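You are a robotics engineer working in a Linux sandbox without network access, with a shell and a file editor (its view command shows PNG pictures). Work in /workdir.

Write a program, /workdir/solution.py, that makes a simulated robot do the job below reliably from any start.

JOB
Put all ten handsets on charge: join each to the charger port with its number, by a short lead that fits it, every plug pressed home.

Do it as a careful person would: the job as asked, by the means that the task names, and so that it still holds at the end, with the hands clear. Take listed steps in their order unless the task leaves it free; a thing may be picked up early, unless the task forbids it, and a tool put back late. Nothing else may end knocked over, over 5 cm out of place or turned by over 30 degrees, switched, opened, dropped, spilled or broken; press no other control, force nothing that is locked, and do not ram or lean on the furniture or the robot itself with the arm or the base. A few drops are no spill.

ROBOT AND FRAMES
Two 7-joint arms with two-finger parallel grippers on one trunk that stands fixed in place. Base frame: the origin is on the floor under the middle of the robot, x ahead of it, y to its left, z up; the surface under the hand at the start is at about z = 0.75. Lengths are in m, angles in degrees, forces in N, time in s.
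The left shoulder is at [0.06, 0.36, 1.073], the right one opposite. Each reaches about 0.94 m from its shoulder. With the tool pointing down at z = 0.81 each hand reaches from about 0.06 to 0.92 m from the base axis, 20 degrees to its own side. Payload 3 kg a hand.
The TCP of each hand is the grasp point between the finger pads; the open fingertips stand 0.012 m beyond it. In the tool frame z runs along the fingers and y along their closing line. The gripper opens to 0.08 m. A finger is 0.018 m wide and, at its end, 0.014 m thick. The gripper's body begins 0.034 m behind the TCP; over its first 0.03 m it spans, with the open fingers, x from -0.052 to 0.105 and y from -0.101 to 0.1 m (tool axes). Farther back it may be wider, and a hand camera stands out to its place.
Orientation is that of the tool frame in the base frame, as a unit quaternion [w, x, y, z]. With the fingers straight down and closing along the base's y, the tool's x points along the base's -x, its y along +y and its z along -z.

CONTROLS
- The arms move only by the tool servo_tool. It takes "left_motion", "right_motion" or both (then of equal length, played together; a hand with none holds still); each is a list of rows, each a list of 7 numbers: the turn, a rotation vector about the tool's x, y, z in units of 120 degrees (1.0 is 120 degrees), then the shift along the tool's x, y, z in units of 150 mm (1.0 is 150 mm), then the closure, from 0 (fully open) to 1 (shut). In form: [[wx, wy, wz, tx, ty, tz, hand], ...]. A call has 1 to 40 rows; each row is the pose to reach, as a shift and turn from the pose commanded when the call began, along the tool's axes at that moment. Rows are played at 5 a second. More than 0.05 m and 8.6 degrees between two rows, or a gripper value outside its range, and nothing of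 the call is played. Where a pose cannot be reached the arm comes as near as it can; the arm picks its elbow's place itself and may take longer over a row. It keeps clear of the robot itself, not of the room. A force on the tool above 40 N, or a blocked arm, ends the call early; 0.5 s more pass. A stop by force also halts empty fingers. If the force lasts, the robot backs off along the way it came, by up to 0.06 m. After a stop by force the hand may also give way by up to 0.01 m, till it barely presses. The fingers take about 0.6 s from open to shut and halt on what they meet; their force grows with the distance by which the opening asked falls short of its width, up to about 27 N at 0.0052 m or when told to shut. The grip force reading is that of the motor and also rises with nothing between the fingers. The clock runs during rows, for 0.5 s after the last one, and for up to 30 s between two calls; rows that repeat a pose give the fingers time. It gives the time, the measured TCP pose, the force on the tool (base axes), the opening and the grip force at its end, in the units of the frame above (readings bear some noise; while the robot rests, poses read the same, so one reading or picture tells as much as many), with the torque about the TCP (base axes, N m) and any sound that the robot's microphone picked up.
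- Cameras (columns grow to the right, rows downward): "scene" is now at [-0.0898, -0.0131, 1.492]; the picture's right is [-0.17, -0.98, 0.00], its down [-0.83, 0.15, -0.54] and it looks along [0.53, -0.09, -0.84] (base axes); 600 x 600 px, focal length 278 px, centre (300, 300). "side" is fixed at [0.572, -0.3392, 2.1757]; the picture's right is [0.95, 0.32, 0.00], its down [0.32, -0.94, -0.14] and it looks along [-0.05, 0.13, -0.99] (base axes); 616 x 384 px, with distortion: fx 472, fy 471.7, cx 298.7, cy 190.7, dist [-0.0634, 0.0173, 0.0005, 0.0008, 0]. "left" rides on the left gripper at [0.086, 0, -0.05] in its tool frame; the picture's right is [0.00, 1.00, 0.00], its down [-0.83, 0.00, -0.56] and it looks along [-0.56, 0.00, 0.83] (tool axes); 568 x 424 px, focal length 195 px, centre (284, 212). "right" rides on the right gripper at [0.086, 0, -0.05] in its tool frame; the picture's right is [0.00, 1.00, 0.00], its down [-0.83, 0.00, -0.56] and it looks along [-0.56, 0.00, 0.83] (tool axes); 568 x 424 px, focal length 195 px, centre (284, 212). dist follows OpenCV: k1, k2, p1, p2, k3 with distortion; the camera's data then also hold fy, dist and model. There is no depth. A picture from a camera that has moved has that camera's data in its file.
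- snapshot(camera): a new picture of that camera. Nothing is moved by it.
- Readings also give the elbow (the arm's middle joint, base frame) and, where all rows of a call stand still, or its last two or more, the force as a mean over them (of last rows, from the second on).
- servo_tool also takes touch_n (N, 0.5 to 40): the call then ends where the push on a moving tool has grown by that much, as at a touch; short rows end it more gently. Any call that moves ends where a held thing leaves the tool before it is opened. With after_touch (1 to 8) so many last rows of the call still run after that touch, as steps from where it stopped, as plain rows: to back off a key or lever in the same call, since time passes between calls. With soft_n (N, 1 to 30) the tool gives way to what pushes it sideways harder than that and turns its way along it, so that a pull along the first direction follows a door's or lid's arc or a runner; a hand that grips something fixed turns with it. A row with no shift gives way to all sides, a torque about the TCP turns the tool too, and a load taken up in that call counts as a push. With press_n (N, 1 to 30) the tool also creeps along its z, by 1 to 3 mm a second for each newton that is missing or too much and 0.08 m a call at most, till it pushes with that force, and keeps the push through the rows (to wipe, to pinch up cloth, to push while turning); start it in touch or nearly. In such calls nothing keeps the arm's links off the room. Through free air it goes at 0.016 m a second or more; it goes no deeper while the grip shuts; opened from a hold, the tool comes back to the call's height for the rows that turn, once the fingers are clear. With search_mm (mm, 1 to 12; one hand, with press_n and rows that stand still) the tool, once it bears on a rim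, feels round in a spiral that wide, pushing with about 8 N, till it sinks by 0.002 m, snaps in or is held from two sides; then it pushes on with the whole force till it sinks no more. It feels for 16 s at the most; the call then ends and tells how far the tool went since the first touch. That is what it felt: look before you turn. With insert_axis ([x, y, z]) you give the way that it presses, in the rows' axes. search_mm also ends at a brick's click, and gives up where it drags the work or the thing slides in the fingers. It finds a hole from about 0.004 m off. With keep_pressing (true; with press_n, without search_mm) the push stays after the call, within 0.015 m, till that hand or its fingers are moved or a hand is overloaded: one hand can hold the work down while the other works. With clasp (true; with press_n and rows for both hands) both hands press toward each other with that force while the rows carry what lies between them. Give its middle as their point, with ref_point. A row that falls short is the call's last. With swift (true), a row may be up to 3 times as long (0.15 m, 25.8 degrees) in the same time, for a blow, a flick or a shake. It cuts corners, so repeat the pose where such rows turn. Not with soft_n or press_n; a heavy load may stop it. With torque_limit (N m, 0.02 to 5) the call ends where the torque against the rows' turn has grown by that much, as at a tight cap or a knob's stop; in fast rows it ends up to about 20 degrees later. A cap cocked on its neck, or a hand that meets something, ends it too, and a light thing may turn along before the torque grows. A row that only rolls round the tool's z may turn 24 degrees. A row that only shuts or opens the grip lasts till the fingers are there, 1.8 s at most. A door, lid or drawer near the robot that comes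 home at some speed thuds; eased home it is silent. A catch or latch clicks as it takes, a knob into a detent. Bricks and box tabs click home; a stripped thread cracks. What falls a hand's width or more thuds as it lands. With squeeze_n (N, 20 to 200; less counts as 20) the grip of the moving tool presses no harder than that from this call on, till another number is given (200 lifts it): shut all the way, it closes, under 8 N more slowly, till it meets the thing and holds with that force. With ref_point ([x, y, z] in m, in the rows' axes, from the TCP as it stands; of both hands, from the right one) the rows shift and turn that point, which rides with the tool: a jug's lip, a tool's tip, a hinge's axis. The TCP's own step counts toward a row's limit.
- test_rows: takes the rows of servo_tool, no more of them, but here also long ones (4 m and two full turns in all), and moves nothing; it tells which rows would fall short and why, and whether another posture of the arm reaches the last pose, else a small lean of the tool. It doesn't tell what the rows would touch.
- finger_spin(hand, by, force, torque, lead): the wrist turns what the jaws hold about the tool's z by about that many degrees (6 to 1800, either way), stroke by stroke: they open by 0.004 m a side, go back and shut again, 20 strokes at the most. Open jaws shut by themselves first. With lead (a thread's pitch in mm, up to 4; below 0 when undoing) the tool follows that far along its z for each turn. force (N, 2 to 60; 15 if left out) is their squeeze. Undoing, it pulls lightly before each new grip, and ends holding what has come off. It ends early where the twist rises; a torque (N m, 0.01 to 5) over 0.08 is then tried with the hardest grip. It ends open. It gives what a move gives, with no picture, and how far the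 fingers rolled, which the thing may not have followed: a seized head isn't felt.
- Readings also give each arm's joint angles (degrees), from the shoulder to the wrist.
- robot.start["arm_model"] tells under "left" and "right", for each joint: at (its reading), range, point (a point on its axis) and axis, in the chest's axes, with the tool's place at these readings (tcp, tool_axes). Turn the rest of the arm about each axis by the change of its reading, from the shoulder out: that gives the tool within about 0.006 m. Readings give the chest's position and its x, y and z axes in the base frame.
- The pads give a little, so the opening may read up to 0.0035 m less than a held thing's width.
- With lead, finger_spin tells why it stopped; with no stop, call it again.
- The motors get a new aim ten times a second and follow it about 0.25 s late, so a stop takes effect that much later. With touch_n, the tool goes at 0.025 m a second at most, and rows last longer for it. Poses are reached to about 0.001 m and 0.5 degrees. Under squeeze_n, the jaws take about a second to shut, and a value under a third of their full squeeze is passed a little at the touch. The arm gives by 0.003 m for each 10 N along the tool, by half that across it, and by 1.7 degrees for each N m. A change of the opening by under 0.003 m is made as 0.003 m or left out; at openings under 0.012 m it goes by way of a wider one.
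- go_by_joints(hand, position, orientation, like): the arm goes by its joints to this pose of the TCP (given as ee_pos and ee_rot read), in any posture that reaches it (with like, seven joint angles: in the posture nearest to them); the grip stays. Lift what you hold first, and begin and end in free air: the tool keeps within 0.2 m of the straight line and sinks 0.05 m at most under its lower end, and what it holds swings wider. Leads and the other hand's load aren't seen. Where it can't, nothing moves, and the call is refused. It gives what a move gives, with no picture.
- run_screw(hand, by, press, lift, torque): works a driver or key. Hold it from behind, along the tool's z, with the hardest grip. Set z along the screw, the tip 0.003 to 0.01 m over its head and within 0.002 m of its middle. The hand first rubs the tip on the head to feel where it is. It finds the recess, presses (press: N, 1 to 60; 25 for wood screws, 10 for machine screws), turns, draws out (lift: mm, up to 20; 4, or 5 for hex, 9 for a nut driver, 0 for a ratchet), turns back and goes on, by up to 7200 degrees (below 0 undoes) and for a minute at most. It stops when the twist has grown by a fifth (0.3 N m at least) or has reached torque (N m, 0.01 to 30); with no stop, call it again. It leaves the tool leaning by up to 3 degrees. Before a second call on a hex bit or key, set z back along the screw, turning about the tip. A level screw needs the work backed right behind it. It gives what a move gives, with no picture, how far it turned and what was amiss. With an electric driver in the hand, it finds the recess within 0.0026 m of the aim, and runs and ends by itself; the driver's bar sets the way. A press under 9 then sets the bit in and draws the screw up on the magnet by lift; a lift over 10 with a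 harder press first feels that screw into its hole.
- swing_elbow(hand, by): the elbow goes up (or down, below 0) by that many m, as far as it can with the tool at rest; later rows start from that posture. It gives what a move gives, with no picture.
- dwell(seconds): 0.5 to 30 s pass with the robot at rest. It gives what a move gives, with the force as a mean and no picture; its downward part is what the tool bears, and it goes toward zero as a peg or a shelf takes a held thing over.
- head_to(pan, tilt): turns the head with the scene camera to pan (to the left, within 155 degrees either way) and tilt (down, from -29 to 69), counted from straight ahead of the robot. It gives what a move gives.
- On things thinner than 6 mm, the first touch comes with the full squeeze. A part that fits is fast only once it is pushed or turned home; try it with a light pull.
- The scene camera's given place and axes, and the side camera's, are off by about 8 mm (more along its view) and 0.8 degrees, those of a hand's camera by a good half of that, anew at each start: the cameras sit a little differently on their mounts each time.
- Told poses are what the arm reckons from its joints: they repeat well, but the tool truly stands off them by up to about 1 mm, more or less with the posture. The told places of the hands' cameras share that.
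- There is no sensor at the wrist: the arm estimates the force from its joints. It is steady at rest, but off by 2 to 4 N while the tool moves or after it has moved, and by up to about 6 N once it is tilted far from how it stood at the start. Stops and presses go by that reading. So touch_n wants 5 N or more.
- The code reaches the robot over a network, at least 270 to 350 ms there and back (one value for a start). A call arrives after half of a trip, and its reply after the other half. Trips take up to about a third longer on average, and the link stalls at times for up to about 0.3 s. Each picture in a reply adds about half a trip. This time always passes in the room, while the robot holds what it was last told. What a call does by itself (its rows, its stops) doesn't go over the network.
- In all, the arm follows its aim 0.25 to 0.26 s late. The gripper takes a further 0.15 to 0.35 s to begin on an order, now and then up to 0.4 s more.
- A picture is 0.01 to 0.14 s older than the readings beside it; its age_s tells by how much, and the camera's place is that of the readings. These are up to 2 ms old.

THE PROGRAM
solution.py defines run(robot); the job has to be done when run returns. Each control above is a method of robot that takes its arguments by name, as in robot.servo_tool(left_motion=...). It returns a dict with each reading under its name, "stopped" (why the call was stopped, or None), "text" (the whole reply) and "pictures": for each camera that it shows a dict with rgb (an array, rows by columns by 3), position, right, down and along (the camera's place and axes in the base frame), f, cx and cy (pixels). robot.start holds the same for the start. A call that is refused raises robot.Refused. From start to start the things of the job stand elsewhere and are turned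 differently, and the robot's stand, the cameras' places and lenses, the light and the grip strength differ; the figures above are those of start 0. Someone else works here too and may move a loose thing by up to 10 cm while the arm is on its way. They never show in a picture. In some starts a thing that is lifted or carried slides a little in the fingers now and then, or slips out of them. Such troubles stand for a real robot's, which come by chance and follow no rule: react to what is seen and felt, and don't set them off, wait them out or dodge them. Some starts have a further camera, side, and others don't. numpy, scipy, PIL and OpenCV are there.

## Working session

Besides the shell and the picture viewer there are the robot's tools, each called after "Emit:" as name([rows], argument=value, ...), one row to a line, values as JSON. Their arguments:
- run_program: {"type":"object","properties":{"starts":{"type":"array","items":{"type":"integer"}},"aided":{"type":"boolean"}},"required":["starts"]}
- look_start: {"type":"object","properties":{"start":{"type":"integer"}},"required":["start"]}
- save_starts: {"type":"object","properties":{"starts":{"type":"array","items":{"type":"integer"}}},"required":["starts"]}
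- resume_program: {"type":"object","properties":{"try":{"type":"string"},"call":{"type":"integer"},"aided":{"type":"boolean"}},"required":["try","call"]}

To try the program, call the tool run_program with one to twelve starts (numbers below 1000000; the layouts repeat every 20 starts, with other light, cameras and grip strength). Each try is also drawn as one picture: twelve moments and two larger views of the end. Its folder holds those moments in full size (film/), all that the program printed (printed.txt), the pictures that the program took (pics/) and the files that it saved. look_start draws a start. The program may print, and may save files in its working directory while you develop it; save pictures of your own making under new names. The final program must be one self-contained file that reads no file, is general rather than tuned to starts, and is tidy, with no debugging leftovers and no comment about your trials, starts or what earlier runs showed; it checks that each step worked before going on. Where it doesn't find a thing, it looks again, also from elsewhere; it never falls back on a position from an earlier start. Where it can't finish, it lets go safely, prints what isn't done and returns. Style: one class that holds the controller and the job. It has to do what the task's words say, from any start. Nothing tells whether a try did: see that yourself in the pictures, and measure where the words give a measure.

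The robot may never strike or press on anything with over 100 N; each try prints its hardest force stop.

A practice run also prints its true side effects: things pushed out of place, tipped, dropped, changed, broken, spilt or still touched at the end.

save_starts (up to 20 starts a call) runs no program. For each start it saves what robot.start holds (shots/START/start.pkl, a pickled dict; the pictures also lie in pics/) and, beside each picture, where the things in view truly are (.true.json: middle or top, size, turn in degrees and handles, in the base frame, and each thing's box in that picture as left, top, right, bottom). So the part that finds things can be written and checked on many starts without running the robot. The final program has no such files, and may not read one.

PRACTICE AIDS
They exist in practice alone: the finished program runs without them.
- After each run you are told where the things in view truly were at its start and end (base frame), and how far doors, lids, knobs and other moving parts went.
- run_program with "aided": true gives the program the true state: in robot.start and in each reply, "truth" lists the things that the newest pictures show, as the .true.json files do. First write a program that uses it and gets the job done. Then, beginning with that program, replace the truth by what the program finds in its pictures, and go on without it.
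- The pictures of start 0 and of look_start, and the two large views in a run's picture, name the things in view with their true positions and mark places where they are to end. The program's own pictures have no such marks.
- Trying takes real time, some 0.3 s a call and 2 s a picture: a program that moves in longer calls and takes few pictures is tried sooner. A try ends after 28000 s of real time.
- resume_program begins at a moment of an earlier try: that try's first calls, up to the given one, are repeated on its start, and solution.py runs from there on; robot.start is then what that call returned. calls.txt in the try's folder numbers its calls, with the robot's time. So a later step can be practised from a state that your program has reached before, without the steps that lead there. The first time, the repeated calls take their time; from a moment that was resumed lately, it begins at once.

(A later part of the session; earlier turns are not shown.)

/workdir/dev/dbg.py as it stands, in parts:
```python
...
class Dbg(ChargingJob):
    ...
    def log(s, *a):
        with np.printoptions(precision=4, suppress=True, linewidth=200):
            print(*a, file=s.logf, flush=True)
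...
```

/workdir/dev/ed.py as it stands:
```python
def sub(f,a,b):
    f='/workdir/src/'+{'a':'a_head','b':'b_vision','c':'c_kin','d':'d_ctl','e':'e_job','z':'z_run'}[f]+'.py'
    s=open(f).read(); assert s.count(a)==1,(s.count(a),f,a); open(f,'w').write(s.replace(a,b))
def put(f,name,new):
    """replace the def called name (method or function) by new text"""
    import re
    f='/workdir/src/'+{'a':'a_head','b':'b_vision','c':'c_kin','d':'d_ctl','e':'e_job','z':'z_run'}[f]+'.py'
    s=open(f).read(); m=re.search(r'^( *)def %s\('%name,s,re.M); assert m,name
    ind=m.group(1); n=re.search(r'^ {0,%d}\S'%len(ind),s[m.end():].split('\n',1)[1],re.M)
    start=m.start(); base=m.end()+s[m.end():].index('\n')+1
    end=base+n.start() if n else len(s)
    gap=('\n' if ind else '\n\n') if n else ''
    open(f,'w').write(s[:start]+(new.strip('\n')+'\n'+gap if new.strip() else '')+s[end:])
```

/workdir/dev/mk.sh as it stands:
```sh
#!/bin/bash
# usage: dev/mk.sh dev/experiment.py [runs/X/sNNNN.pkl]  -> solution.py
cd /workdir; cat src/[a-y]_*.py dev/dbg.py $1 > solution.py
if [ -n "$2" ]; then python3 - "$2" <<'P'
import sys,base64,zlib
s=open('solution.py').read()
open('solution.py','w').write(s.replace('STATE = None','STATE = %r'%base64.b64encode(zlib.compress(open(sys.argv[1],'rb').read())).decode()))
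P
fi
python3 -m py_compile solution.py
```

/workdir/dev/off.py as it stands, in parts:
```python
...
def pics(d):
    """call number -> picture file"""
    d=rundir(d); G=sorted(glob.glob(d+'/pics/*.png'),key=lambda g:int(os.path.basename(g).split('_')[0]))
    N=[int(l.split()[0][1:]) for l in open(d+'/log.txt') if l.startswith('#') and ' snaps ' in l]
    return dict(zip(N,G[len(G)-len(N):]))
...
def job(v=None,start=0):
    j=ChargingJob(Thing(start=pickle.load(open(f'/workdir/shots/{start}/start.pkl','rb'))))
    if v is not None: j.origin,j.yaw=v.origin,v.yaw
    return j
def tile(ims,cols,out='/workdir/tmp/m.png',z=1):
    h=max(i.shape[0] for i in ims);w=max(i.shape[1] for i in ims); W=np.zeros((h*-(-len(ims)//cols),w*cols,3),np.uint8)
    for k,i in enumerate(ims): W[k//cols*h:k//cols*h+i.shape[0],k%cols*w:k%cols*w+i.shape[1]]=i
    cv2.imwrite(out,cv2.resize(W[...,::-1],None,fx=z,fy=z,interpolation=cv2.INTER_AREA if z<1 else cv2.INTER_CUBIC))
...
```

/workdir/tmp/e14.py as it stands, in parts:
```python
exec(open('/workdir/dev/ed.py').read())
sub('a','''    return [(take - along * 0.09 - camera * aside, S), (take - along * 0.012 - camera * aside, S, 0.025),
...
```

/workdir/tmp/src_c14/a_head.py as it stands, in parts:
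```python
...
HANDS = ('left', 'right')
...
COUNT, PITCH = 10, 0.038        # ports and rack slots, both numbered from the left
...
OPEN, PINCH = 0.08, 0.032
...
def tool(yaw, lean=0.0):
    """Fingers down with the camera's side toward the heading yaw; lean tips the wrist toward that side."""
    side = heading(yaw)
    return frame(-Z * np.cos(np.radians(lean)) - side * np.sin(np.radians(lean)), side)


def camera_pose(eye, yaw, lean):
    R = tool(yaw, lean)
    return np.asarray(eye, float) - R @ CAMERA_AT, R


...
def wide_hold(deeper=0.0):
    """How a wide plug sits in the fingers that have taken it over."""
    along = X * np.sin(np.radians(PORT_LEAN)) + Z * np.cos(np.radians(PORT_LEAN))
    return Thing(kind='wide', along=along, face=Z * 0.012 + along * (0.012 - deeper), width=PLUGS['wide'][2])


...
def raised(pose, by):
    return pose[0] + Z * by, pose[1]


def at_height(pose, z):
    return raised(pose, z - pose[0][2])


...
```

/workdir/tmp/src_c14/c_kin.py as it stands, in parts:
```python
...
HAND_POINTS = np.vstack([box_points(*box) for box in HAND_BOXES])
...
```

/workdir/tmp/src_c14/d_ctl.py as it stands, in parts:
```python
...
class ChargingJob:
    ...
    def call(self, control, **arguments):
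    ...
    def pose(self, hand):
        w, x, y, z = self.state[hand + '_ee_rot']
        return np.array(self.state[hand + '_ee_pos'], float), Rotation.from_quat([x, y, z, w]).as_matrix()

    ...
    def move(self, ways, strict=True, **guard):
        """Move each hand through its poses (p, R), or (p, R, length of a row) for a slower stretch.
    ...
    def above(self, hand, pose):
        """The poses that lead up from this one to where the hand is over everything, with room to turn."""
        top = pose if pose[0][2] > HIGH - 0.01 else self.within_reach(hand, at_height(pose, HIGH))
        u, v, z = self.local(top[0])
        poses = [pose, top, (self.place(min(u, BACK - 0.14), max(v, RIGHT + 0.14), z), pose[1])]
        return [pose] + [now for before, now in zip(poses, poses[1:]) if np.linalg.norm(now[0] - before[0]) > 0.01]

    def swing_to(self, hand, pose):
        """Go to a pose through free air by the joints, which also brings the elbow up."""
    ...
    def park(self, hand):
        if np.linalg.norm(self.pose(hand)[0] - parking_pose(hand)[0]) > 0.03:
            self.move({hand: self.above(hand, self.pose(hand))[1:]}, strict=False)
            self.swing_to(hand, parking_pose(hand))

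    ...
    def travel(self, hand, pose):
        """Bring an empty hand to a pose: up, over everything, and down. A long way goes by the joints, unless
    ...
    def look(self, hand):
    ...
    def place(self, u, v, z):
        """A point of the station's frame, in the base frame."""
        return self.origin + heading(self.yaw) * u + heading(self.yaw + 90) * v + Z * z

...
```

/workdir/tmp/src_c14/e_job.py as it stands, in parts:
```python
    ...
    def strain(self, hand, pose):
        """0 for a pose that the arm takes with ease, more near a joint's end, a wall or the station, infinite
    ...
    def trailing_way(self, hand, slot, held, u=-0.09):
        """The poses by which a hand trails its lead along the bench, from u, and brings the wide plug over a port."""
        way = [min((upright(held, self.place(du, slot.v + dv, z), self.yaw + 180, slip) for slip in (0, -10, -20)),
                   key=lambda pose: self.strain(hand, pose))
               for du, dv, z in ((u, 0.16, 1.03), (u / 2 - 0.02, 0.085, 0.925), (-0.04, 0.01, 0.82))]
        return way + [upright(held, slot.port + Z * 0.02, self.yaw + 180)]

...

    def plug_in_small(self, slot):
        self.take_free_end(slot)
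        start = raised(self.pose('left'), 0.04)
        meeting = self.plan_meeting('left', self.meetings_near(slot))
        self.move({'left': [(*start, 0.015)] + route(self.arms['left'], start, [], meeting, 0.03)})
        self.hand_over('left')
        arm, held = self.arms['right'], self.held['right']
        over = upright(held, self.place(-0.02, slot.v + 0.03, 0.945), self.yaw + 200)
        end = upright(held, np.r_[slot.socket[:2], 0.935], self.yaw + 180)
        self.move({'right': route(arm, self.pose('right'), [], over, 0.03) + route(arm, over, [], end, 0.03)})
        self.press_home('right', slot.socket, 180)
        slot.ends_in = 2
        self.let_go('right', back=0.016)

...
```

```bash
cd /workdir; cat src/c_kin.py | sed -n 1,71p; cat > tmp/t1.py <<'P'
exec(open('/workdir/dev/off.py').read())
seen=set()
for d in sorted(glob.glob('/workdir/runs/03[0-8]_*')):
    s=int(d.split('start')[1])%20
    fs=sorted(glob.glob(d+'/v*.pkl'))
    if s in seen or len(fs)<20: continue
    seen.add(s); v=Thing(**pickle.load(open(fs[-1],'rb')))
    j=job(v,s); out=[]
    for n in (10,9,7,5,4,2):
        sv=(5.5-n)*PITCH
        out.append('%d:'%n+','.join('%.1f'%max(j.strain('right',(j.place(-0.102,sv+dv,z),tool(j.yaw+270))) for z in (0.806,0.9,1.06)) for dv in (0.12,0.03,-0.06)))
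    print(s,np.round(v.origin[:2],3),*out)
P
python3 tmp/t1.py
```

```text
# ---------------------------------------------------------------- arms

HAND_POINTS = np.vstack([box_points(*box) for box in HAND_BOXES])


def finger_points(opening):
    return grid([-0.009, 0.009], np.outer([-1, 1], opening / 2 + np.array([0, 0.016])).ravel(), [-0.03, -0.01, 0.012])


def arm_chain(model, chest, side):
    axes = np.array(model['axis'], float)
    return Thing(side=side, at=np.radians(model['at']), limits=np.array(model['range'], float),
                 points=np.array(model['point']) + chest, axes=axes / np.linalg.norm(axes, axis=1)[:, None],
                 tcp=np.array(model['tcp']) + chest, R=np.array(model['tool_axes'], float).T)


def forward(arm, q):
    """The tool's pose, and each joint's point and axis, at the joint angles q (radians)."""
    R, t, points, axes = np.eye(3), np.zeros(3), [], []
    for point, axis, change in zip(arm.points, arm.axes, q - arm.at):
        points.append(R @ point + t)
        axes.append(R @ axis)
        R = R @ cv2.Rodrigues(axis * change)[0]
        t = points[-1] - R @ point
    return R @ arm.tcp + t, R @ arm.R, np.array(points), np.array(axes)


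def swing(arm, p):
    """How far the arm is swung toward the other one when its tool is at p, in degrees."""
    return np.degrees(np.arctan2(arm.side * (arm.points[0, 1] - p[1]), p[0] - arm.points[0, 0]))


def tilt_and_yaw(arm, pose):
    """The tool's tilt (a rotation vector) and its camera's heading, wound the way that the wrist must wind."""
    p, R = pose
    tilt = Rotation.align_vectors([R[:, 2]], [-Z])[0]
    x, y, _ = tilt.inv().apply(R[:, 0])
    return np.r_[tilt.as_rotvec(), wound(np.degrees(np.arctan2(y, x)), arm.side * (135 - swing(arm, p)))]


def posture(arm, pose):
    """The elbow-up joint angles (degrees) for a tool pose and where the arm's parts then are, or None."""
    p, R = pose
    swung = swing(arm, p)
    q = np.radians([0.8 * swung, 0, 0.2 * swung, 130, 0, 55, arm.side * tilt_and_yaw(arm, pose)[3] - 180 + swung])
    for _ in range(25):
        tcp, axes_now, points, axes = forward(arm, q)
        miss = np.r_[p - tcp, 0.3 * cv2.Rodrigues(R @ axes_now.T)[0].ravel()]
        if np.linalg.norm(miss) < 5e-4:
            elbow, wrist = points[3], points[5]
            forearm = wrist + FOREARM @ [-arm.side * axes[5], unit(elbow - wrist)]
            return Thing(angles=wound(np.degrees(q), arm.limits.mean(1)), elbow=elbow, wrist=wrist, forearm=forearm)
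        J = np.vstack([np.cross(axes, tcp - points).T, 0.3 * axes.T])
        step = J.T @ np.linalg.solve(J @ J.T + 2e-4 * np.eye(6), miss)
        q = q + step * min(1, 0.4 / np.abs(step).max())
    return None


def route(arm, start, via, end, step=0.046):
    """Evenly spaced poses from start through the points via to end, turning the way that the wrist allows."""
    points = np.array([start[0], *via, end[0]])
    gone = np.r_[0, np.cumsum(np.linalg.norm(np.diff(points, axis=0), axis=1))]
    first, last = tilt_and_yaw(arm, start), tilt_and_yaw(arm, end)
    degrees = np.linalg.norm(np.r_[np.degrees(last - first)[:3], last[3] - first[3]])
    way = []
    for share in np.linspace(0, 1, int(max(gone[-1] / step, degrees / 7.6)) + 2)[1:]:
        *tilt, yaw = first + (last - first) * share
        way.append((np.array([np.interp(share * gone[-1], gone, column) for column in points.T]),
                    Rotation.from_rotvec(tilt).as_matrix() @ tool(yaw)))
    return way
0 [ 0.481 -0.103] 10:0.3,inf,inf 9:0.0,0.7,inf 7:0.0,0.0,0.8 5:0.0,0.0,0.2 4:0.0,0.0,0.0 2:0.0,0.0,0.0
2 [ 0.482 -0.102] 10:0.2,inf,inf 9:0.0,0.7,inf 7:0.0,0.0,0.8 5:0.0,0.0,0.1 4:0.0,0.0,0.0 2:0.0,0.0,0.0
5 [ 0.432 -0.153] 10:inf,inf,inf 9:inf,inf,inf 7:0.2,inf,inf 5:0.0,0.4,inf 4:0.0,0.0,inf 2:0.0,0.0,0.1
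7 [ 0.432 -0.153] 10:inf,inf,inf 9:inf,inf,inf 7:0.2,inf,inf 5:0.0,0.4,inf 4:0.0,0.0,inf 2:0.0,0.0,0.1
8 [ 0.532 -0.153] 10:0.0,0.3,0.4 9:0.0,0.2,0.4 7:0.0,0.0,0.3 5:0.0,0.0,0.0 4:0.0,0.0,0.0 2:0.0,0.0,0.0
10 [ 0.432 -0.153] 10:inf,inf,inf 9:inf,inf,inf 7:0.2,inf,inf 5:0.0,0.4,inf 4:0.0,0.0,inf 2:0.0,0.0,0.1
14 [ 0.432 -0.153] 10:inf,inf,inf 9:inf,inf,inf 7:0.2,inf,inf 5:0.0,0.4,inf 4:0.0,0.0,inf 2:0.0,0.0,0.1
15 [ 0.432 -0.153] 10:inf,inf,inf 9:inf,inf,inf 7:0.2,inf,inf 5:0.0,0.4,inf 4:0.0,0.0,inf 2:0.0,0.0,0.1
16 [ 0.432 -0.153] 10:inf,inf,inf 9:inf,inf,inf 7:0.2,inf,inf 5:0.0,0.4,inf 4:0.0,0.0,inf 2:0.0,0.0,0.1
18 [ 0.431 -0.203] 10:inf,inf,inf 9:inf,inf,inf 7:0.8,inf,inf 5:0.0,inf,inf 4:0.0,0.6,inf 2:0.0,0.0,0.7
1 [ 0.432 -0.153] 10:inf,inf,inf 9:inf,inf,inf 7:0.2,inf,inf 5:0.0,0.4,inf 4:0.0,0.0,inf 2:0.0,0.0,0.1
3 [ 0.432 -0.153] 10:inf,inf,inf 9:inf,inf,inf 7:0.2,inf,inf 5:0.0,0.4,inf 4:0.0,0.0,inf 2:0.0,0.0,0.1
12 [ 0.533 -0.154] 10:0.0,0.3,0.4 9:0.0,0.2,0.4 7:0.0,0.0,0.2 5:0.0,0.0,0.0 4:0.0,0.0,0.0 2:0.0,0.0,0.0
```

```bash
cd /workdir; cat > tmp/t1.py <<'P'
exec(open('/workdir/dev/off.py').read())
seen=set()
for d in sorted(glob.glob('/workdir/runs/03[0-8]_*')):
    s=int(d.split('start')[1])%20
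    fs=sorted(glob.glob(d+'/v*.pkl'))
    if len(fs)<20: continue
    v=Thing(**pickle.load(open(fs[-1],'rb'))); key=tuple(np.round(v.origin[:2],2))
    if key in seen: continue
    seen.add(key)
    j=job(v,s)
    for yaw in (225,240,255):
        out=[]; R=tool(j.yaw+yaw); u=-(HAND_POINTS@R.T)[:,0].max()
        for n in (10,9,7,5,4,2):
            sv=(5.5-n)*PITCH
            out.append('%d:'%n+','.join('%.1f'%max(j.strain('left',(j.place(u,sv+dv,z),R)) for z in (0.806,0.9,1.06)) for dv in (0.14,0.05,-0.02)))
        print(s,np.round(v.origin[:2],3),yaw,round(u,3),*out)
print(j.arms['left'].limits)
P
python3 tmp/t1.py
```

```text
0 [ 0.481 -0.103] 225 -0.093 10:0.0,0.5,0.7 9:0.0,0.3,0.6 7:0.0,0.0,0.3 5:0.0,0.0,0.0 4:0.0,0.0,0.0 2:0.3,0.0,0.0
0 [ 0.481 -0.103] 240 -0.103 10:inf,inf,inf 9:inf,inf,inf 7:0.8,inf,inf 5:0.1,inf,inf 4:0.0,0.6,inf 2:0.4,0.0,0.6
0 [ 0.481 -0.103] 255 -0.106 10:inf,inf,inf 9:inf,inf,inf 7:inf,inf,inf 5:inf,inf,inf 4:inf,inf,inf 2:0.5,inf,inf
5 [ 0.432 -0.153] 225 -0.093 10:0.8,inf,inf 9:0.6,inf,inf 7:0.1,0.6,inf 5:0.0,0.2,0.6 4:0.0,0.0,0.4 2:0.5,0.0,0.0
5 [ 0.432 -0.153] 240 -0.103 10:inf,inf,inf 9:inf,inf,inf 7:inf,inf,inf 5:inf,inf,inf 4:0.7,inf,inf 2:0.6,0.9,inf
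5 [ 0.432 -0.153] 255 -0.106 10:inf,inf,inf 9:inf,inf,inf 7:inf,inf,inf 5:inf,inf,inf 4:inf,inf,inf 2:inf,inf,inf
8 [ 0.532 -0.153] 225 -0.093 10:0.0,0.2,inf 9:0.0,0.1,0.3 7:0.0,0.0,0.1 5:0.0,0.0,0.0 4:0.0,0.0,0.0 2:0.0,0.0,0.0
8 [ 0.532 -0.153] 240 -0.103 10:inf,inf,inf 9:inf,inf,inf 7:0.8,inf,inf 5:0.2,0.9,inf 4:0.0,0.6,inf 2:0.0,0.0,0.6
8 [ 0.532 -0.153] 255 -0.106 10:inf,inf,inf 9:inf,inf,inf 7:inf,inf,inf 5:inf,inf,inf 4:inf,inf,inf 2:0.5,inf,inf
18 [ 0.431 -0.203] 225 -0.093 10:inf,inf,inf 9:0.8,inf,inf 7:0.4,0.9,inf 5:0.0,0.5,0.9 4:0.0,0.3,0.7 2:0.0,0.0,0.3
18 [ 0.431 -0.203] 240 -0.103 10:inf,inf,inf 9:inf,inf,inf 7:inf,inf,inf 5:inf,inf,inf 4:inf,inf,inf 2:0.5,inf,inf
18 [ 0.431 -0.203] 255 -0.106 10:inf,inf,inf 9:inf,inf,inf 7:inf,inf,inf 5:inf,inf,inf 4:inf,inf,inf 2:inf,inf,inf
[[-164.  164.]
 [ -99.   99.]
 [-164.  164.]
 [   6.  174.]
 [-164.  164.]
 [ -33.  179.]
 [-209.  119.]]
```

```bash
cd /workdir; sed -i 's/for yaw in (225,240,255)/for yaw in (75,)/' tmp/t1.py; python3 tmp/t1.py | head -4; grep -n "VERDICT" runs/038_start76/log.txt | head -12; grep -n -B3 "VERDICT" runs/038_start76/log.txt | grep "^[0-9]*-#" | cut -c1-60 | head -20; ls runs/038_start76/s*.pkl | tr '\n' ' '
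```

```text
0 [ 0.481 -0.103] 75 -0.106 10:0.0,0.0,0.0 9:0.0,0.0,0.0 7:0.0,0.0,0.0 5:0.0,0.0,0.0 4:0.0,0.0,0.0 2:0.5,0.0,0.0
5 [ 0.432 -0.153] 75 -0.106 10:0.0,0.0,0.0 9:0.0,0.0,0.0 7:0.0,0.0,0.0 5:0.0,0.0,0.0 4:0.0,0.0,0.0 2:0.6,0.0,0.0
8 [ 0.532 -0.153] 75 -0.106 10:0.0,0.0,inf 9:0.0,0.0,0.0 7:0.0,0.0,0.0 5:0.0,0.0,0.0 4:0.0,0.0,0.0 2:0.0,0.0,0.0
18 [ 0.431 -0.203] 75 -0.106 10:0.0,0.0,inf 9:0.0,0.0,0.0 7:0.0,0.0,0.0 5:0.0,0.0,0.0 4:0.0,0.0,0.0 2:0.0,0.0,0.0
159:< VERDICT 9w:789/0 9r:883/0
241:< VERDICT 9w:789/0 9r:883/0
351:< VERDICT 9w:789/0 9r:883/0
463:< VERDICT 9w:789/0 9r:883/0
569:< VERDICT 9w:789/0 9r:883/0
688:< VERDICT 6w:789/0 6n:914/0 9w:789/0 9r:883/0
801:< VERDICT 2w:790/1 2r:884/0 6w:790/0 6n:914/0 9w:789/0 9r:883/0
1008:< VERDICT 2w:790/1 2r:884/0 4w:790/1 4n:914/0 6w:790/0 6n:914/0 9w:789/0 9r:883/0
1153:< VERDICT 2w:790/1 2r:884/1 4n:916/12 6w:790/0 6n:914/0 9w:789/0 9r:883/0
1329:< VERDICT 1w:790/1 1n:914/3 2w:790/1 2r:884/0 6w:790/0 6n:914/0 9w:789/0 9r:883/0
1332:< VERDICT 1w:790/1 1n:914/3 2w:790/1 2r:884/0 6w:790/0 6n:914/0 9w:789/0 9r:883/0
156-#114 t=243.4 r=189 servo right=1 | p=[0.5081, -0.286, 0.
157-#115 t=246.3 r=190 servo right=10 | p=[0.526, -0.2864, 1
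158-#116 t=246.3 r=191 snaps camer=right 
238-#170 t=364.3 r=296 servo right=1 | p=[0.5085, -0.3241, 0
239-#171 t=367.2 r=297 servo right=10 | p=[0.5239, -0.3247, 
240-#172 t=367.2 r=298 snaps camer=right 
348-#245 t=537.7 r=447 servo right=1 | p=[0.5081, -0.2089, 0
349-#246 t=540.5 r=449 servo right=10 | p=[0.5239, -0.2079, 
350-#247 t=540.5 r=449 snaps camer=right 
460-#322 t=712.6 r=604 servo right=1 | p=[0.5073, -0.2459, 0
461-#323 t=715.5 r=606 servo right=10 | p=[0.5236, -0.2455, 
462-#324 t=715.5 r=607 snaps camer=right 
566-#395 t=867.2 r=733 servo right=1 | p=[0.5085, -0.1335, 0
567-#396 t=870.0 r=734 servo right=10 | p=[0.5239, -0.1333, 
568-#397 t=870.0 r=735 snaps camer=right 
685-#484 t=1037.5 r=872 servo left_=2 | p=[0.5309, 0.0363, 1
686-#485 t=1037.5 r=873 snaps camer=left 
687-#486 t=1037.5 r=874 snaps camer=right 
798-#562 t=1215.3 r=1031 servo right=1 | p=[0.5088, -0.0195,
799-#563 t=1218.2 r=1033 servo right=10 | p=[0.524, -0.0207,
runs/038_start76/s0026.pkl runs/038_start76/s0077.pkl runs/038_start76/s0080.pkl runs/038_start76/s0085.pkl runs/038_start76/s0110.pkl runs/038_start76/s0116.pkl runs/038_start76/s0136.pkl runs/038_start76/s0139.pkl runs/038_start76/s0144.pkl runs/038_start76/s0166.pkl runs/038_start76/s0172.pkl runs/038_start76/s0211.pkl runs/038_start76/s0214.pkl runs/038_start76/s0219.pkl runs/038_start76/s0241.pkl runs/038_start76/s0247.pkl runs/038_start76/s0288.pkl runs/038_start76/s0291.pkl runs/038_start76/s0296.pkl runs/038_start76/s0318.pkl runs/038_start76/s0324.pkl runs/038_start76/s0361.pkl runs/038_start76/s0364.pkl runs/038_start76/s0369.pkl runs/038_start76/s0391.pkl runs/038_start76/s0397.pkl runs/038_start76/s0422.pkl runs/038_start76/s0425.pkl runs/038_start76/s0445.pkl runs/038_start76/s0467.pkl runs/038_start76/s0486.pkl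 runs/038_start76/s0524.pkl runs/038_start76/s0526.pkl runs/038_start76/s0531.pkl runs/038_start76/s0558.pkl runs/038_start76/s0564.pkl runs/038_start76/s0601.pkl runs/038_start76/s0604.pkl runs/038_start76/s0609.pkl runs/038_start76/s0631.pkl runs/038_start76/s0652.pkl runs/038_start76/s0668.pkl runs/038_start76/s0710.pkl runs/038_start76/s0716.pkl runs/038_start76/s0768.pkl runs/038_start76/s0770.pkl runs/038_start76/s0790.pkl runs/038_start76/s0812.pkl runs/038_start76/s0818.pkl runs/038_start76/s0887.pkl runs/038_start76/s0889.pkl runs/038_start76/s0918.pkl runs/038_start76/s0940.pkl 
```

```bash
cd /workdir; python3 - <<'P'
exec(open('/workdir/dev/ed.py').read())
sub('e','''    def plug_in_small(self, slot):''','''    def tuck(self, slot):
        """Lay a finished lead's loop over to the right with the end of the gripper's body. Standing out, it could
        slide behind the block on the gripper's back at the next ports, and would be torn out."""
        start, end = ((self.place(-0.098, slot.v + v, 0.806), tool(self.yaw + 75)) for v in (0.13, -0.05))
        self.travel('left', start)
        self.move({'left': [(*end, 0.02), at_height(end, 1.0)]}, strict=False)

    def plug_in_small(self, slot):''')
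P
cat > dev/k10.py <<'P'

STATE = None
def run(robot):
    j = Dbg(robot)
    import base64, zlib
    vars(j).update(pickle.loads(zlib.decompress(base64.b64decode(STATE))))
    j.held = {h: None for h in HANDS}
    j.opening['left'] = PINCH; j.opening['right'] = OPEN
    try:
        for n in (5, 8):
            slot = j.slots[n - 1]
            B = camera_pose(j.place(0.17, slot.v - 0.1, 1.08), -40, 5)
            def watch():
                j.park('left'); j.move({'right': j.above('right', j.pose('right'))[1:]}, strict=False); j.swing_to('right', raised(B, 0.04)); j.move({'right': [B]}, strict=False); j.look('right')
                B2 = camera_pose(j.place(0.0, slot.v - 0.22, 1.06), -90, 10)
                j.move({'right': [B2]}, strict=False); j.look('right')
            watch()
            j.tuck(slot)
            watch()
        print(dict(j.heard))
    except Exception:
        traceback.print_exc(limit=-2)
P
dev/mk.sh dev/k10.py runs/038_start76/s0397.pkl
```

```text
(no output)
```

Emit:
resume_program(try="038_start76", call=396, aided=true)

```text
start 76: the program ran to its end; ended at 930 s after 36 calls; force stops 0; side effects: none; picture: runs/043_start76/film.png
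truly, at the start (base frame, m): short white lead middle [0.637, 0.202, 0.752]; wide white plug middle [0.621, 0.114, 0.754], turned -87.0 degrees; narrow white plug middle [0.663, 0.117, 0.753], turned 96.0 degrees; short black lead middle [0.373, -0.458, 0.753]; wide black plug middle [0.313, -0.392, 0.754], turned 119.0 degrees; round-pin black plug middle [0.349, -0.372, 0.754], turned -61.0 degrees; short white lead middle [0.453, 0.218, 0.752]; wide white plug middle [0.454, 0.129, 0.754], turned -75.0 degrees; narrow white plug middle [0.495, 0.14, 0.753], turned 107.0 degrees; short white lead middle [0.344, 0.207, 0.752]; wide white plug middle [0.296, 0.134, 0.754], turned -111.0 degrees; narrow white plug middle [0.33, 0.118, 0.753], turned 71.0 degrees; short black lead middle [0.631, -0.586, 0.752]; wide black plug middle [0.61, -0.498, 0.754], turned 90.0 degrees; round-pin black plug middle [0.652, -0.498, 0.754], turned -105.0 degrees; short white lead middle [0.596, -0.436, 0.752]
truly, at the end (base frame, m): short white lead middle [0.637, 0.202, 0.752]; wide white plug middle [0.621, 0.114, 0.754], turned -87.0 degrees; narrow white plug middle [0.663, 0.117, 0.753], turned 96.0 degrees; short black lead middle [0.45, -0.3, 0.885]; wide black plug middle [0.432, -0.286, 0.789], turned -90.0 degrees; round-pin black plug middle [0.508, -0.286, 0.883], turned -90.0 degrees; short white lead middle [0.453, 0.218, 0.752]; wide white plug middle [0.454, 0.129, 0.754], turned -75.0 degrees; narrow white plug middle [0.495, 0.14, 0.753], turned 107.0 degrees; short white lead middle [0.344, 0.205, 0.752]; wide white plug middle [0.296, 0.132, 0.754], turned -113.0 degrees; narrow white plug middle [0.33, 0.117, 0.753], turned 73.0 degrees; short black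 lead middle [0.631, -0.586, 0.752]; wide black plug middle [0.61, -0.498, 0.754], turned 90.0 degrees; round-pin black plug middle [0.652, -0.498, 0.754], turned -105.0 degrees; short white lead middle [0.596, -0.436, 0.752]
{}
```

```bash
cd /workdir; cut -c1-150 runs/043_start76/log.txt | sed -n 1,16p; python3 - <<'P'
exec(open('/workdir/dev/off.py').read())
P=pics(43); ims=[]
for n,f in P.items():
    im=cv2.imread(f)[...,::-1]; ims.append(cv2.resize(im[20:300,124:444],None,fx=1.3,fy=1.3,interpolation=cv2.INTER_CUBIC))
tile(ims,4)
P
```

```text
#1 t=867.9 r=0 servo right=1 | p=[0.5247, -0.1332, 1.0601] w=0.0798 F=[1.9, 0.6, 1.6] q=[20, -5, 6, 126, 0, 59, 26] 
#2 t=872.4 r=2 go_by hand=right | p=[0.5329, -0.1762, 1.0778] w=0.0798 F=[2.5, 1.4, 1.3] q=[22, -6, -2, 124, 4, 64, -122] 
#3 t=873.4 r=2 servo right=1 | p=[0.532, -0.1751, 1.0383] w=0.0798 F=[2.9, 0.2, 2.4] q=[22, -4, -2, 127, 5, 59, -123] 
#4 t=873.4 r=3 snaps camer=right 
#5 t=876.1 r=4 servo right=7 | p=[0.4318, -0.2602, 1.0253] w=0.0798 F=[4.0, 0.3, 1.3] q=[9, -27, 3, 153, 14, 52, -87] 
#6 t=876.1 r=5 snaps camer=right 
#7 t=877.7 r=5 servo right=1 | p=[0.4314, -0.2602, 1.0599] w=0.0798 F=[4.8, -0.7, 1.2] q=[9, -29, 2, 150, 13, 58, -86] 
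#8 t=880.1 r=6 go_by hand=right | p=[0.3601, -0.4002, 1.4003] w=0.0798 F=[1.4, 0.4, 1.1] q=[-5, -34, -1, 101, -1, 113, -56] 
#9 t=882.5 r=7 go_by hand=left | p=[0.3336, -0.0036, 1.0593] w=0.0318 F=[1.1, 0.3, 0.6] q=[42, -15, 10, 137, 3, 58, -55] 
#10 t=884.5 r=8 servo left_=6 | p=[0.3334, -0.0043, 0.8065] w=0.0318 F=[-0.5, 0.9, 1.9] q=[42, 17, 9, 145, -8, 18, -46] 
#11 t=888.1 r=12 servo left_=14 | p=[0.3337, -0.1836, 1.0008] w=0.0318 F=[-0.1, -0.4, 0.3] q=[51, 14, 13, 111, -4, 55, -38] 
#12 t=889.4 r=12 servo left_=2 | p=[0.3341, -0.1833, 1.0596] w=0.0318 F=[0.3, 0.4, -0.9] q=[50, 11, 14, 106, -3, 63, -39] 
#13 t=892.0 r=13 go_by hand=left | p=[0.3594, 0.4002, 1.4007] w=0.0318 F=[0.2, -0.3, -0.3] q=[-5, -34, -2, 101, -1, 113, -56] 
#14 t=894.6 r=14 go_by hand=right | p=[0.5327, -0.1756, 1.0775] w=0.0798 F=[-0.8, -0.2, 0.5] q=[16, -6, 4, 124, 5, 65, -123] 
#15 t=895.6 r=15 servo right=1 | p=[0.532, -0.1758, 1.0386] w=0.0798 F=[1.9, 0.2, 3.5] q=[16, -3, 4, 127, 6, 59, -123] 
#16 t=895.6 r=15 snaps camer=right 
```

View /workdir/tmp/m.png

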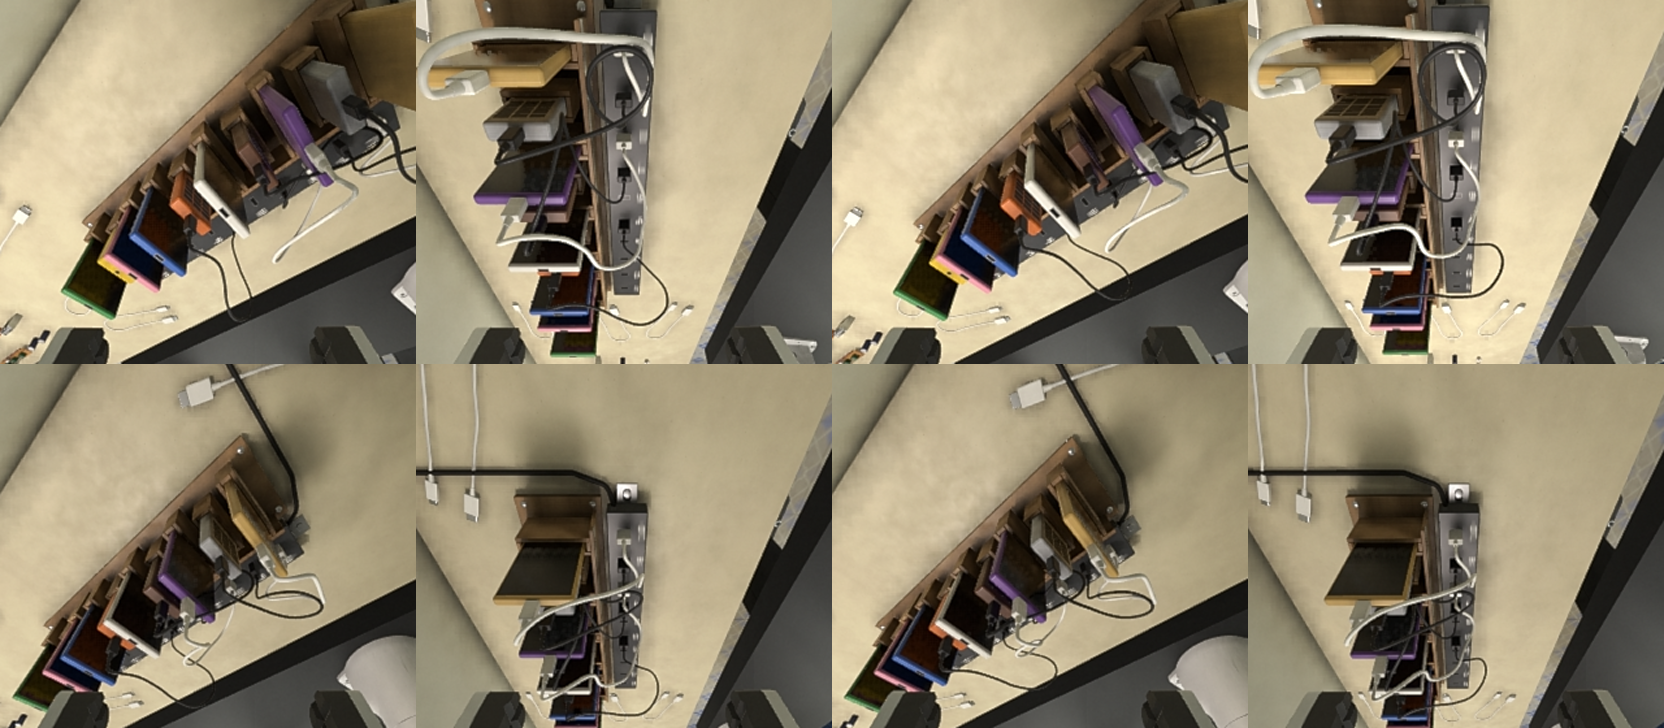

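```bash
cd /workdir; cat > dev/k10.py <<'P'

STATE = None
def run(robot):
    j = Dbg(robot)
    import base64, zlib
    vars(j).update(pickle.loads(zlib.decompress(base64.b64decode(STATE))))
    j.held = {h: None for h in HANDS}
    j.opening['left'] = PINCH; j.opening['right'] = OPEN
    try:
        slot = j.slots[4]
        B2 = camera_pose(j.place(0.03, slot.v - 0.26, 1.03), -90, 25)
        j.move({'right': j.above('right', j.pose('right'))[1:]}, strict=False); j.swing_to('right', raised(B2, 0.06)); j.move({'right': [B2]}, strict=False); j.look('right')
        P = lambda u, v, z: (j.place(u, slot.v + v, z), tool(j.yaw + 75))
        j.swing_to('left', P(-0.098, 0.13, 1.06))
        j.move({'left': [P(-0.098, 0.13, 0.806)]}); j.look('right')
        for v in (0.07, 0.03, 0.0):
            j.move({'left': [(*P(-0.098, v, 0.806), 0.02)]}); j.look('right')
        j.move({'left': [(*P(-0.085, 0, 0.806), 0.02)]}); j.call('dwell', seconds=6); j.look('right')
        j.move({'left': [(*P(-0.15, 0, 0.85), 0.02), P(-0.15, 0.1, 1.0)]}); j.look('right')
        j.call('dwell', seconds=6); j.look('right')
        print(dict(j.heard))
    except Exception:
        traceback.print_exc(limit=-2)
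P
dev/mk.sh dev/k10.py runs/038_start76/s0397.pkl
```

```text
(no output)
```

Emit:
resume_program(try="038_start76", call=396, aided=true)

```text
start 76: the program ran to its end; ended at 903 s after 20 calls; force stops 0; side effects: none; picture: runs/044_start76/film.png
truly, at the start (base frame, m): short white lead middle [0.637, 0.202, 0.752]; wide white plug middle [0.621, 0.114, 0.754], turned -87.0 degrees; narrow white plug middle [0.663, 0.117, 0.753], turned 96.0 degrees; short black lead middle [0.373, -0.458, 0.753]; wide black plug middle [0.313, -0.392, 0.754], turned 119.0 degrees; round-pin black plug middle [0.349, -0.372, 0.754], turned -61.0 degrees; short white lead middle [0.453, 0.218, 0.752]; wide white plug middle [0.454, 0.129, 0.754], turned -75.0 degrees; narrow white plug middle [0.495, 0.14, 0.753], turned 107.0 degrees; short white lead middle [0.344, 0.207, 0.752]; wide white plug middle [0.296, 0.134, 0.754], turned -111.0 degrees; narrow white plug middle [0.33, 0.118, 0.753], turned 71.0 degrees; short black lead middle [0.631, -0.586, 0.752]; wide black plug middle [0.61, -0.498, 0.754], turned 90.0 degrees; round-pin black plug middle [0.652, -0.498, 0.754], turned -105.0 degrees; short white lead middle [0.596, -0.436, 0.752]
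truly, at the end (base frame, m): short white lead middle [0.637, 0.202, 0.752]; wide white plug middle [0.621, 0.114, 0.754], turned -87.0 degrees; narrow white plug middle [0.663, 0.117, 0.753], turned 96.0 degrees; short black lead middle [0.45, -0.3, 0.885]; wide black plug middle [0.432, -0.286, 0.789], turned -90.0 degrees; round-pin black plug middle [0.508, -0.286, 0.883], turned -90.0 degrees; short white lead middle [0.453, 0.218, 0.752]; wide white plug middle [0.454, 0.129, 0.754], turned -75.0 degrees; narrow white plug middle [0.495, 0.14, 0.753], turned 107.0 degrees; short white lead middle [0.344, 0.205, 0.752]; wide white plug middle [0.296, 0.132, 0.754], turned -113.0 degrees; narrow white plug middle [0.33, 0.117, 0.753], turned 73.0 degrees; short black lead middle [0.631, -0.586, 0.752]; wide black plug middle [0.61, -0.498, 0.754], turned 90.0 degrees; round-pin black plug middle [0.652, -0.498, 0.754], turned -105.0 degrees; short white lead middle [0.596, -0.436, 0.752]
{}
```

```bash
cd /workdir; cat > dev/sv.py <<'P'
exec(open('/workdir/dev/off.py').read())
P=pics(sys.argv[1]); ims=[]
r0,r1,c0,c1=map(int,sys.argv[2:6]); z=float(sys.argv[6])
for n,f in P.items():
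    im=cv2.imread(f)[...,::-1][r0:r1,c0:c1][::-1,::-1]; ims.append(cv2.resize(im,None,fx=z,fy=z,interpolation=cv2.INTER_CUBIC))
tile(ims,4)
P
python3 dev/sv.py 44 100 300 190 390 2
```

```text
(no output)
```

View /workdir/tmp/m.png

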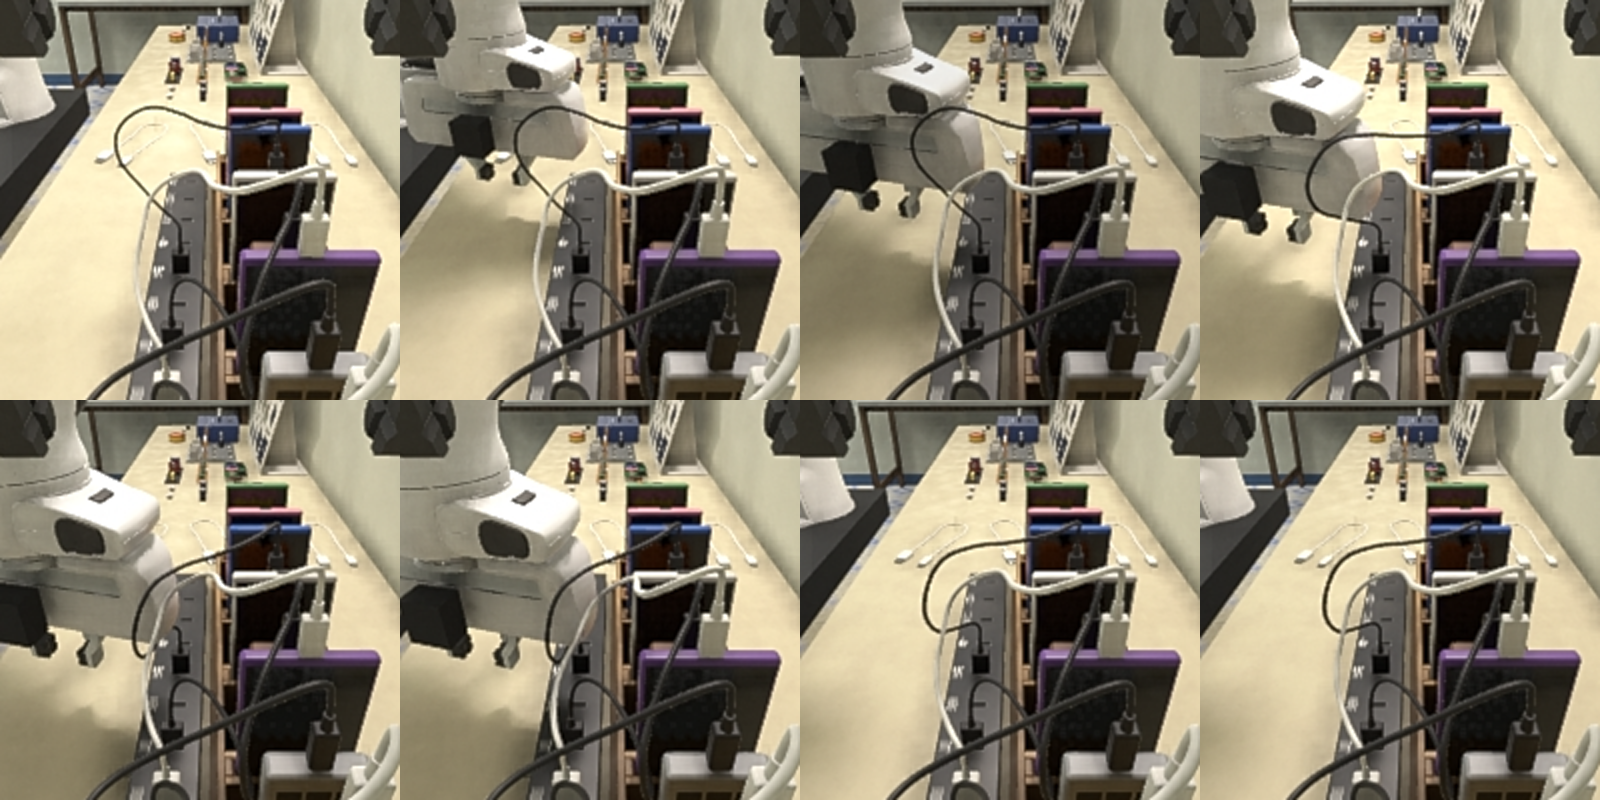

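```bash
cd /workdir; python3 - <<'P'
import glob,re
for d in sorted(glob.glob('runs/0[23][0-9]_*')):
    try: L=open(d+'/log.txt').read().split('\n')
    except: continue
    nW=sum(l.startswith('>') and ' seat_wide' in l for l in L)
    if nW<3: continue
    out=[]; ctx=[]
    for i,l in enumerate(L):
        m=re.match(r'(>+) (\w+) (.*)',l)
        if m: ctx=ctx[:len(m.group(1))-1]+[m.group(2)+' '+''.join(re.findall(r'slot (\d+)',m.group(3)))]
        if 'pop' in l and l.startswith('#') and 'lay_anew' not in ctx[-1]: out.append(l.split()[0]+' '+'/'.join(ctx)+' x%d'%l.count('pop'))
    print(d[5:],nW,out)
P
```

```text
022_start1 9 []
022_start13 3 []
022_start2 20 []
022_start4 8 []
026_start10 10 []
026_start13 10 []
026_start6 6 []
026_start7 6 ['#270 plug_in_wide 7/take_lead /fetch /look_closely  x1']
027_start11 10 []
027_start13 10 []
027_start17 10 []
027_start6 10 []
029_start1 12 []
029_start12 6 ['#177 plug_in_wide 7/take_lead /fetch /look_closely  x1']
029_start19 12 []
029_start3 15 ['#308 plug_in_wide 5/take_lead /fetch /look_closely  x1']
029_start4 10 ['#774 plug_in_wide 3/seat_wide 3/press_home  x1']
029_start9 10 []
031_start40 10 []
031_start42 10 []
031_start45 10 ['#667 plug_in_wide 3/seat_wide 3/press_home  x1']
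031_start47 10 ['#651 plug_in_wide 3/seat_wide 3/press_home  x1']
031_start48 10 []
031_start50 11 []
037_start54 8 ['#420 recover 5 x1', '#656 plug_in_small 6/press_home  x1']
037_start55 14 ['#920 plug_in_small 1/lay_out 1/look_closely  x1']
037_start56 11 ['#896 plug_in_wide 1/take_lead /fetch /look_closely  x1']
037_start58 10 []
038_start41 9 []
038_start43 10 []
038_start52 10 []
038_start74 10 []
038_start75 10 ['#575 plug_in_wide 4/seat_wide 4/press_home  x1']
038_start76 10 ['#430 plug_in_wide 6/seat_wide 6/press_home  x1', '#431 inspect  x1', '#775 plug_in_wide 3/seat_wide 3/press_home  x1', '#828 plug_in_wide 1/take_lead /fetch /look_closely  x1']
```

```bash
cd /workdir; grep -B7 "^#828 " runs/038_start76/log.txt | cut -c1-190; echo; grep -B5 "^#896 " runs/037_start56/log.txt | cut -c1-190; echo; grep -B4 "^#920 " runs/037_start55/log.txt | cut -c1-190; echo;  grep -B6 "^#775 " runs/038_start76/log.txt | cut -c1-210; echo; grep -B4 "^#575 " runs/038_start75/log.txt | cut -c1-210
```

```text
#822 t=1756.6 r=1464 servo right=8 | p=[0.3621, -0.0715, 1.0597] w=0.0318 F=[3.9, 0.9, 1.5] q=[37, -25, 9, 147, -6, 52, 61] 
#823 t=1758.5 r=1465 servo right=5 | p=[0.3608, -0.072, 0.8402] w=0.0318 F=[1.3, 2.1, 0.3] q=[29, 6, 12, 154, -36, 16, 87] 
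#824 t=1758.5 r=1466 snaps camer=right 
<<<< look_closely <w wide edge 0.76 (0.3608,-0.0659) 133 c6> [None None]
#825 t=1761.2 r=1467 servo right=5 | p=[0.3688, -0.0744, 0.7834] w=0.0318 F=[2.3, 2.6, 0.5] q=[37, 18, 1, 149, -47, 13, 112] 
#826 t=1763.2 r=1468 servo touch=14 right=6 | p=[0.3679, -0.0739, 0.7651] w=0.0318 F=[1.8, 1.4, 1.8] q=[48, 22, -8, 148, -44, 8, 110] 
#827 t=1764.7 r=1469 servo right=1 | p=[0.3677, -0.0737, 0.7649] w=0.0074 F=[2.0, 1.6, 1.9] q=[48, 22, -8, 148, -44, 9, 110] 
#828 t=1773.2 r=1485 servo right=25 | p=[0.3317, 0.2011, 1.0621] w=0.0072 F=[2.1, 0.4, -1.4] q=[57, 8, 7, 112, -1, 50, 0]  heard: pop

#891 t=2055.5 r=2023 go_by hand=right | p=[0.3314, 0.0526, 1.0604] w=0.0274 F=[0.9, 1.0, 1.1] q=[47, -9, 9, 130, 2, 58, -194] 
#892 t=2057.4 r=2024 servo right=5 | p=[0.3313, 0.0525, 0.8382] w=0.0274 F=[2.2, -1.3, 4.4] q=[47, 16, 9, 138, -6, 26, -188] 
#893 t=2059.0 r=2025 servo right=3 | p=[0.3303, 0.0532, 0.7826] w=0.0274 F=[1.8, -0.2, 2.7] q=[48, 25, 8, 137, -9, 19, -185] 
#894 t=2061.3 r=2027 servo touch=14 right=7 | p=[0.3325, 0.0527, 0.7652] w=0.0274 F=[-0.3, 1.0, 5.9] q=[48, 27, 7, 136, -11, 17, -185] 
#895 t=2062.8 r=2029 servo right=1 | p=[0.3329, 0.0525, 0.7651] w=0.0061 F=[0.8, 0.8, 5.8] q=[48, 27, 6, 136, -11, 17, -184] 
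#896 t=2071.1 r=2041 servo right=34 | p=[0.3309, 0.117, 1.0602] w=0.0060 F=[-0.1, -0.2, 0.8] q=[28, 1, 33, 120, 0, 59, -32]  heard: pop, thud

#916 t=2025.0 r=1991 servo left_=4 | p=[0.3663, 0.0706, 0.7831] w=0.0362 F=[0.9, -0.4, 1.8] q=[28, 18, 12, 150, -18, 12, 64] 
#917 t=2027.2 r=1994 servo touch=14 left_=7 | p=[0.3656, 0.0709, 0.764] w=0.0362 F=[1.3, 0.0, 2.1] q=[30, 22, 9, 149, -20, 10, 66] 
#918 t=2028.6 r=1995 servo left_=1 | p=[0.3657, 0.071, 0.7641] w=0.0060 F=[1.2, 0.0, 2.0] q=[30, 22, 9, 149, -20, 10, 66] 
#919 t=2032.6 r=2002 servo left_=15 | p=[0.3591, 0.1358, 0.816] w=0.0060 F=[7.5, -11.1, 0.2] q=[1, 8, 31, 160, -16, 14, -26] 
#920 t=2033.8 r=2003 servo left_=2 | p=[0.3549, 0.1416, 0.7841] w=0.0060 F=[-0.5, -0.2, 0.4] q=[9, 14, 20, 159, -31, 9, -16]  heard: pop

#770 t=1651.7 r=1361 servo left_=16 | p=[0.4265, -0.0587, 0.8231] w=0.0070 F=[-1.9, 0.4, 0.6] q=[4, 34, 45, 127, -77, 37, 108] 
>>> press_home [left [ 0.4316 -0.0577  0.779 ] 180]
#771 t=1651.7 r=1363 snaps camer=left 
#772 t=1653.2 r=1365 servo left_=1 | p=[0.427, -0.058, 0.8207] w=0.0070 F=[-1.4, 0.1, 0.2] q=[4, 34, 45, 126, -77, 38, 108] 
#773 t=1658.0 r=1374 servo left_=10 press=20 searc=5 | p=[0.4272, -0.0585, 0.8045] w=0.0070 F=[-1.4, -0.2, 3.0] q=[6, 36, 42, 126, -81, 37, 112] STOP  10 (left hand): sank the left : [-0.0002, 0.0003, -0.0068] 
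#774 t=1659.5 r=1376 servo left_=1 | p=[0.4272, -0.0585, 0.8044] w=0.0261 F=[-1.5, -0.1, 1.5] q=[6, 36, 42, 126, -81, 37, 112] 
#775 t=1663.2 r=1381 servo left_=14 | p=[0.3768, 0.0119, 0.9352] w=0.0261 F=[-1.3, -0.6, 0.3] q=[-9, -7, 58, 150, -27, 22, 74]  heard: pop, thud

#571 t=1275.3 r=1106 snaps camer=left 
#572 t=1276.9 r=1108 servo left_=1 | p=[0.4277, -0.0968, 0.8194] w=0.0073 F=[-0.4, 1.0, -1.0] q=[33, 30, 18, 122, -58, 28, 100] 
#573 t=1282.8 r=1120 servo left_=10 press=20 searc=5 | p=[0.4279, -0.0961, 0.8013] w=0.0073 F=[-2.0, 1.1, 0.8] q=[35, 32, 16, 121, -62, 27, 104] STOP  10 (left hand): sank the left : [-0.0008, -0.0001, -0.007] 
#574 t=1284.3 r=1122 servo left_=1 | p=[0.4279, -0.0961, 0.8014] w=0.0265 F=[-1.1, 0.6, 0.2] q=[35, 32, 16, 121, -62, 27, 104] 
#575 t=1287.0 r=1126 servo left_=9 | p=[0.3788, -0.0966, 0.9317] w=0.0265 F=[2.1, 1.4, -0.8] q=[32, 11, 26, 131, -41, 35, 90]  heard: pop
```

```bash
cd /workdir; cat > dev/k11.py <<'P'

STATE = None
def run(robot):
    j = Dbg(robot)
    import base64, zlib
    vars(j).update(pickle.loads(zlib.decompress(base64.b64decode(STATE))))
    j.held = {h: None for h in HANDS}
    j.opening['left'] = 0.026; j.opening['right'] = OPEN
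    try:
        slot = j.slots[5]
        B2 = camera_pose(j.place(0.05, slot.v - 0.24, 1.04), -90, 22)
        j.move({'right': j.above('right', j.pose('right'))[1:]}, strict=False); j.swing_to('right', raised(B2, 0.06)); j.move({'right': [B2]}, strict=False)
        start, a, b, over = j.trailing_way('left', slot, wide_hold())
        j.swing_to('left', start)
        for k, pose in enumerate((a, ((a[0] + b[0]) / 2, b[1]), b, over, raised(over, -0.02))):
            j.move({'left': [(*pose, 0.02)]}); j.look('right')
        j.call('dwell', seconds=3)
        p, R = j.pose('left'); F0 = np.array(j.state['left_force'])
        for k in range(1, 13):
            j.move({'left': [(p - R[:, 2] * 0.008 * k, R, 0.004)]}, strict=False)
            F = np.array(j.state['left_force']) - F0
            print(8 * k, np.round(F, 1), dict(j.heard))
            if k % 4 == 0 or np.linalg.norm(F) > 5: j.look('right')
            if np.linalg.norm(F) > 5: break
    except Exception:
        traceback.print_exc(limit=-2)
P
dev/mk.sh dev/k11.py runs/038_start76/s0397.pkl
```

```text
(no output)
```

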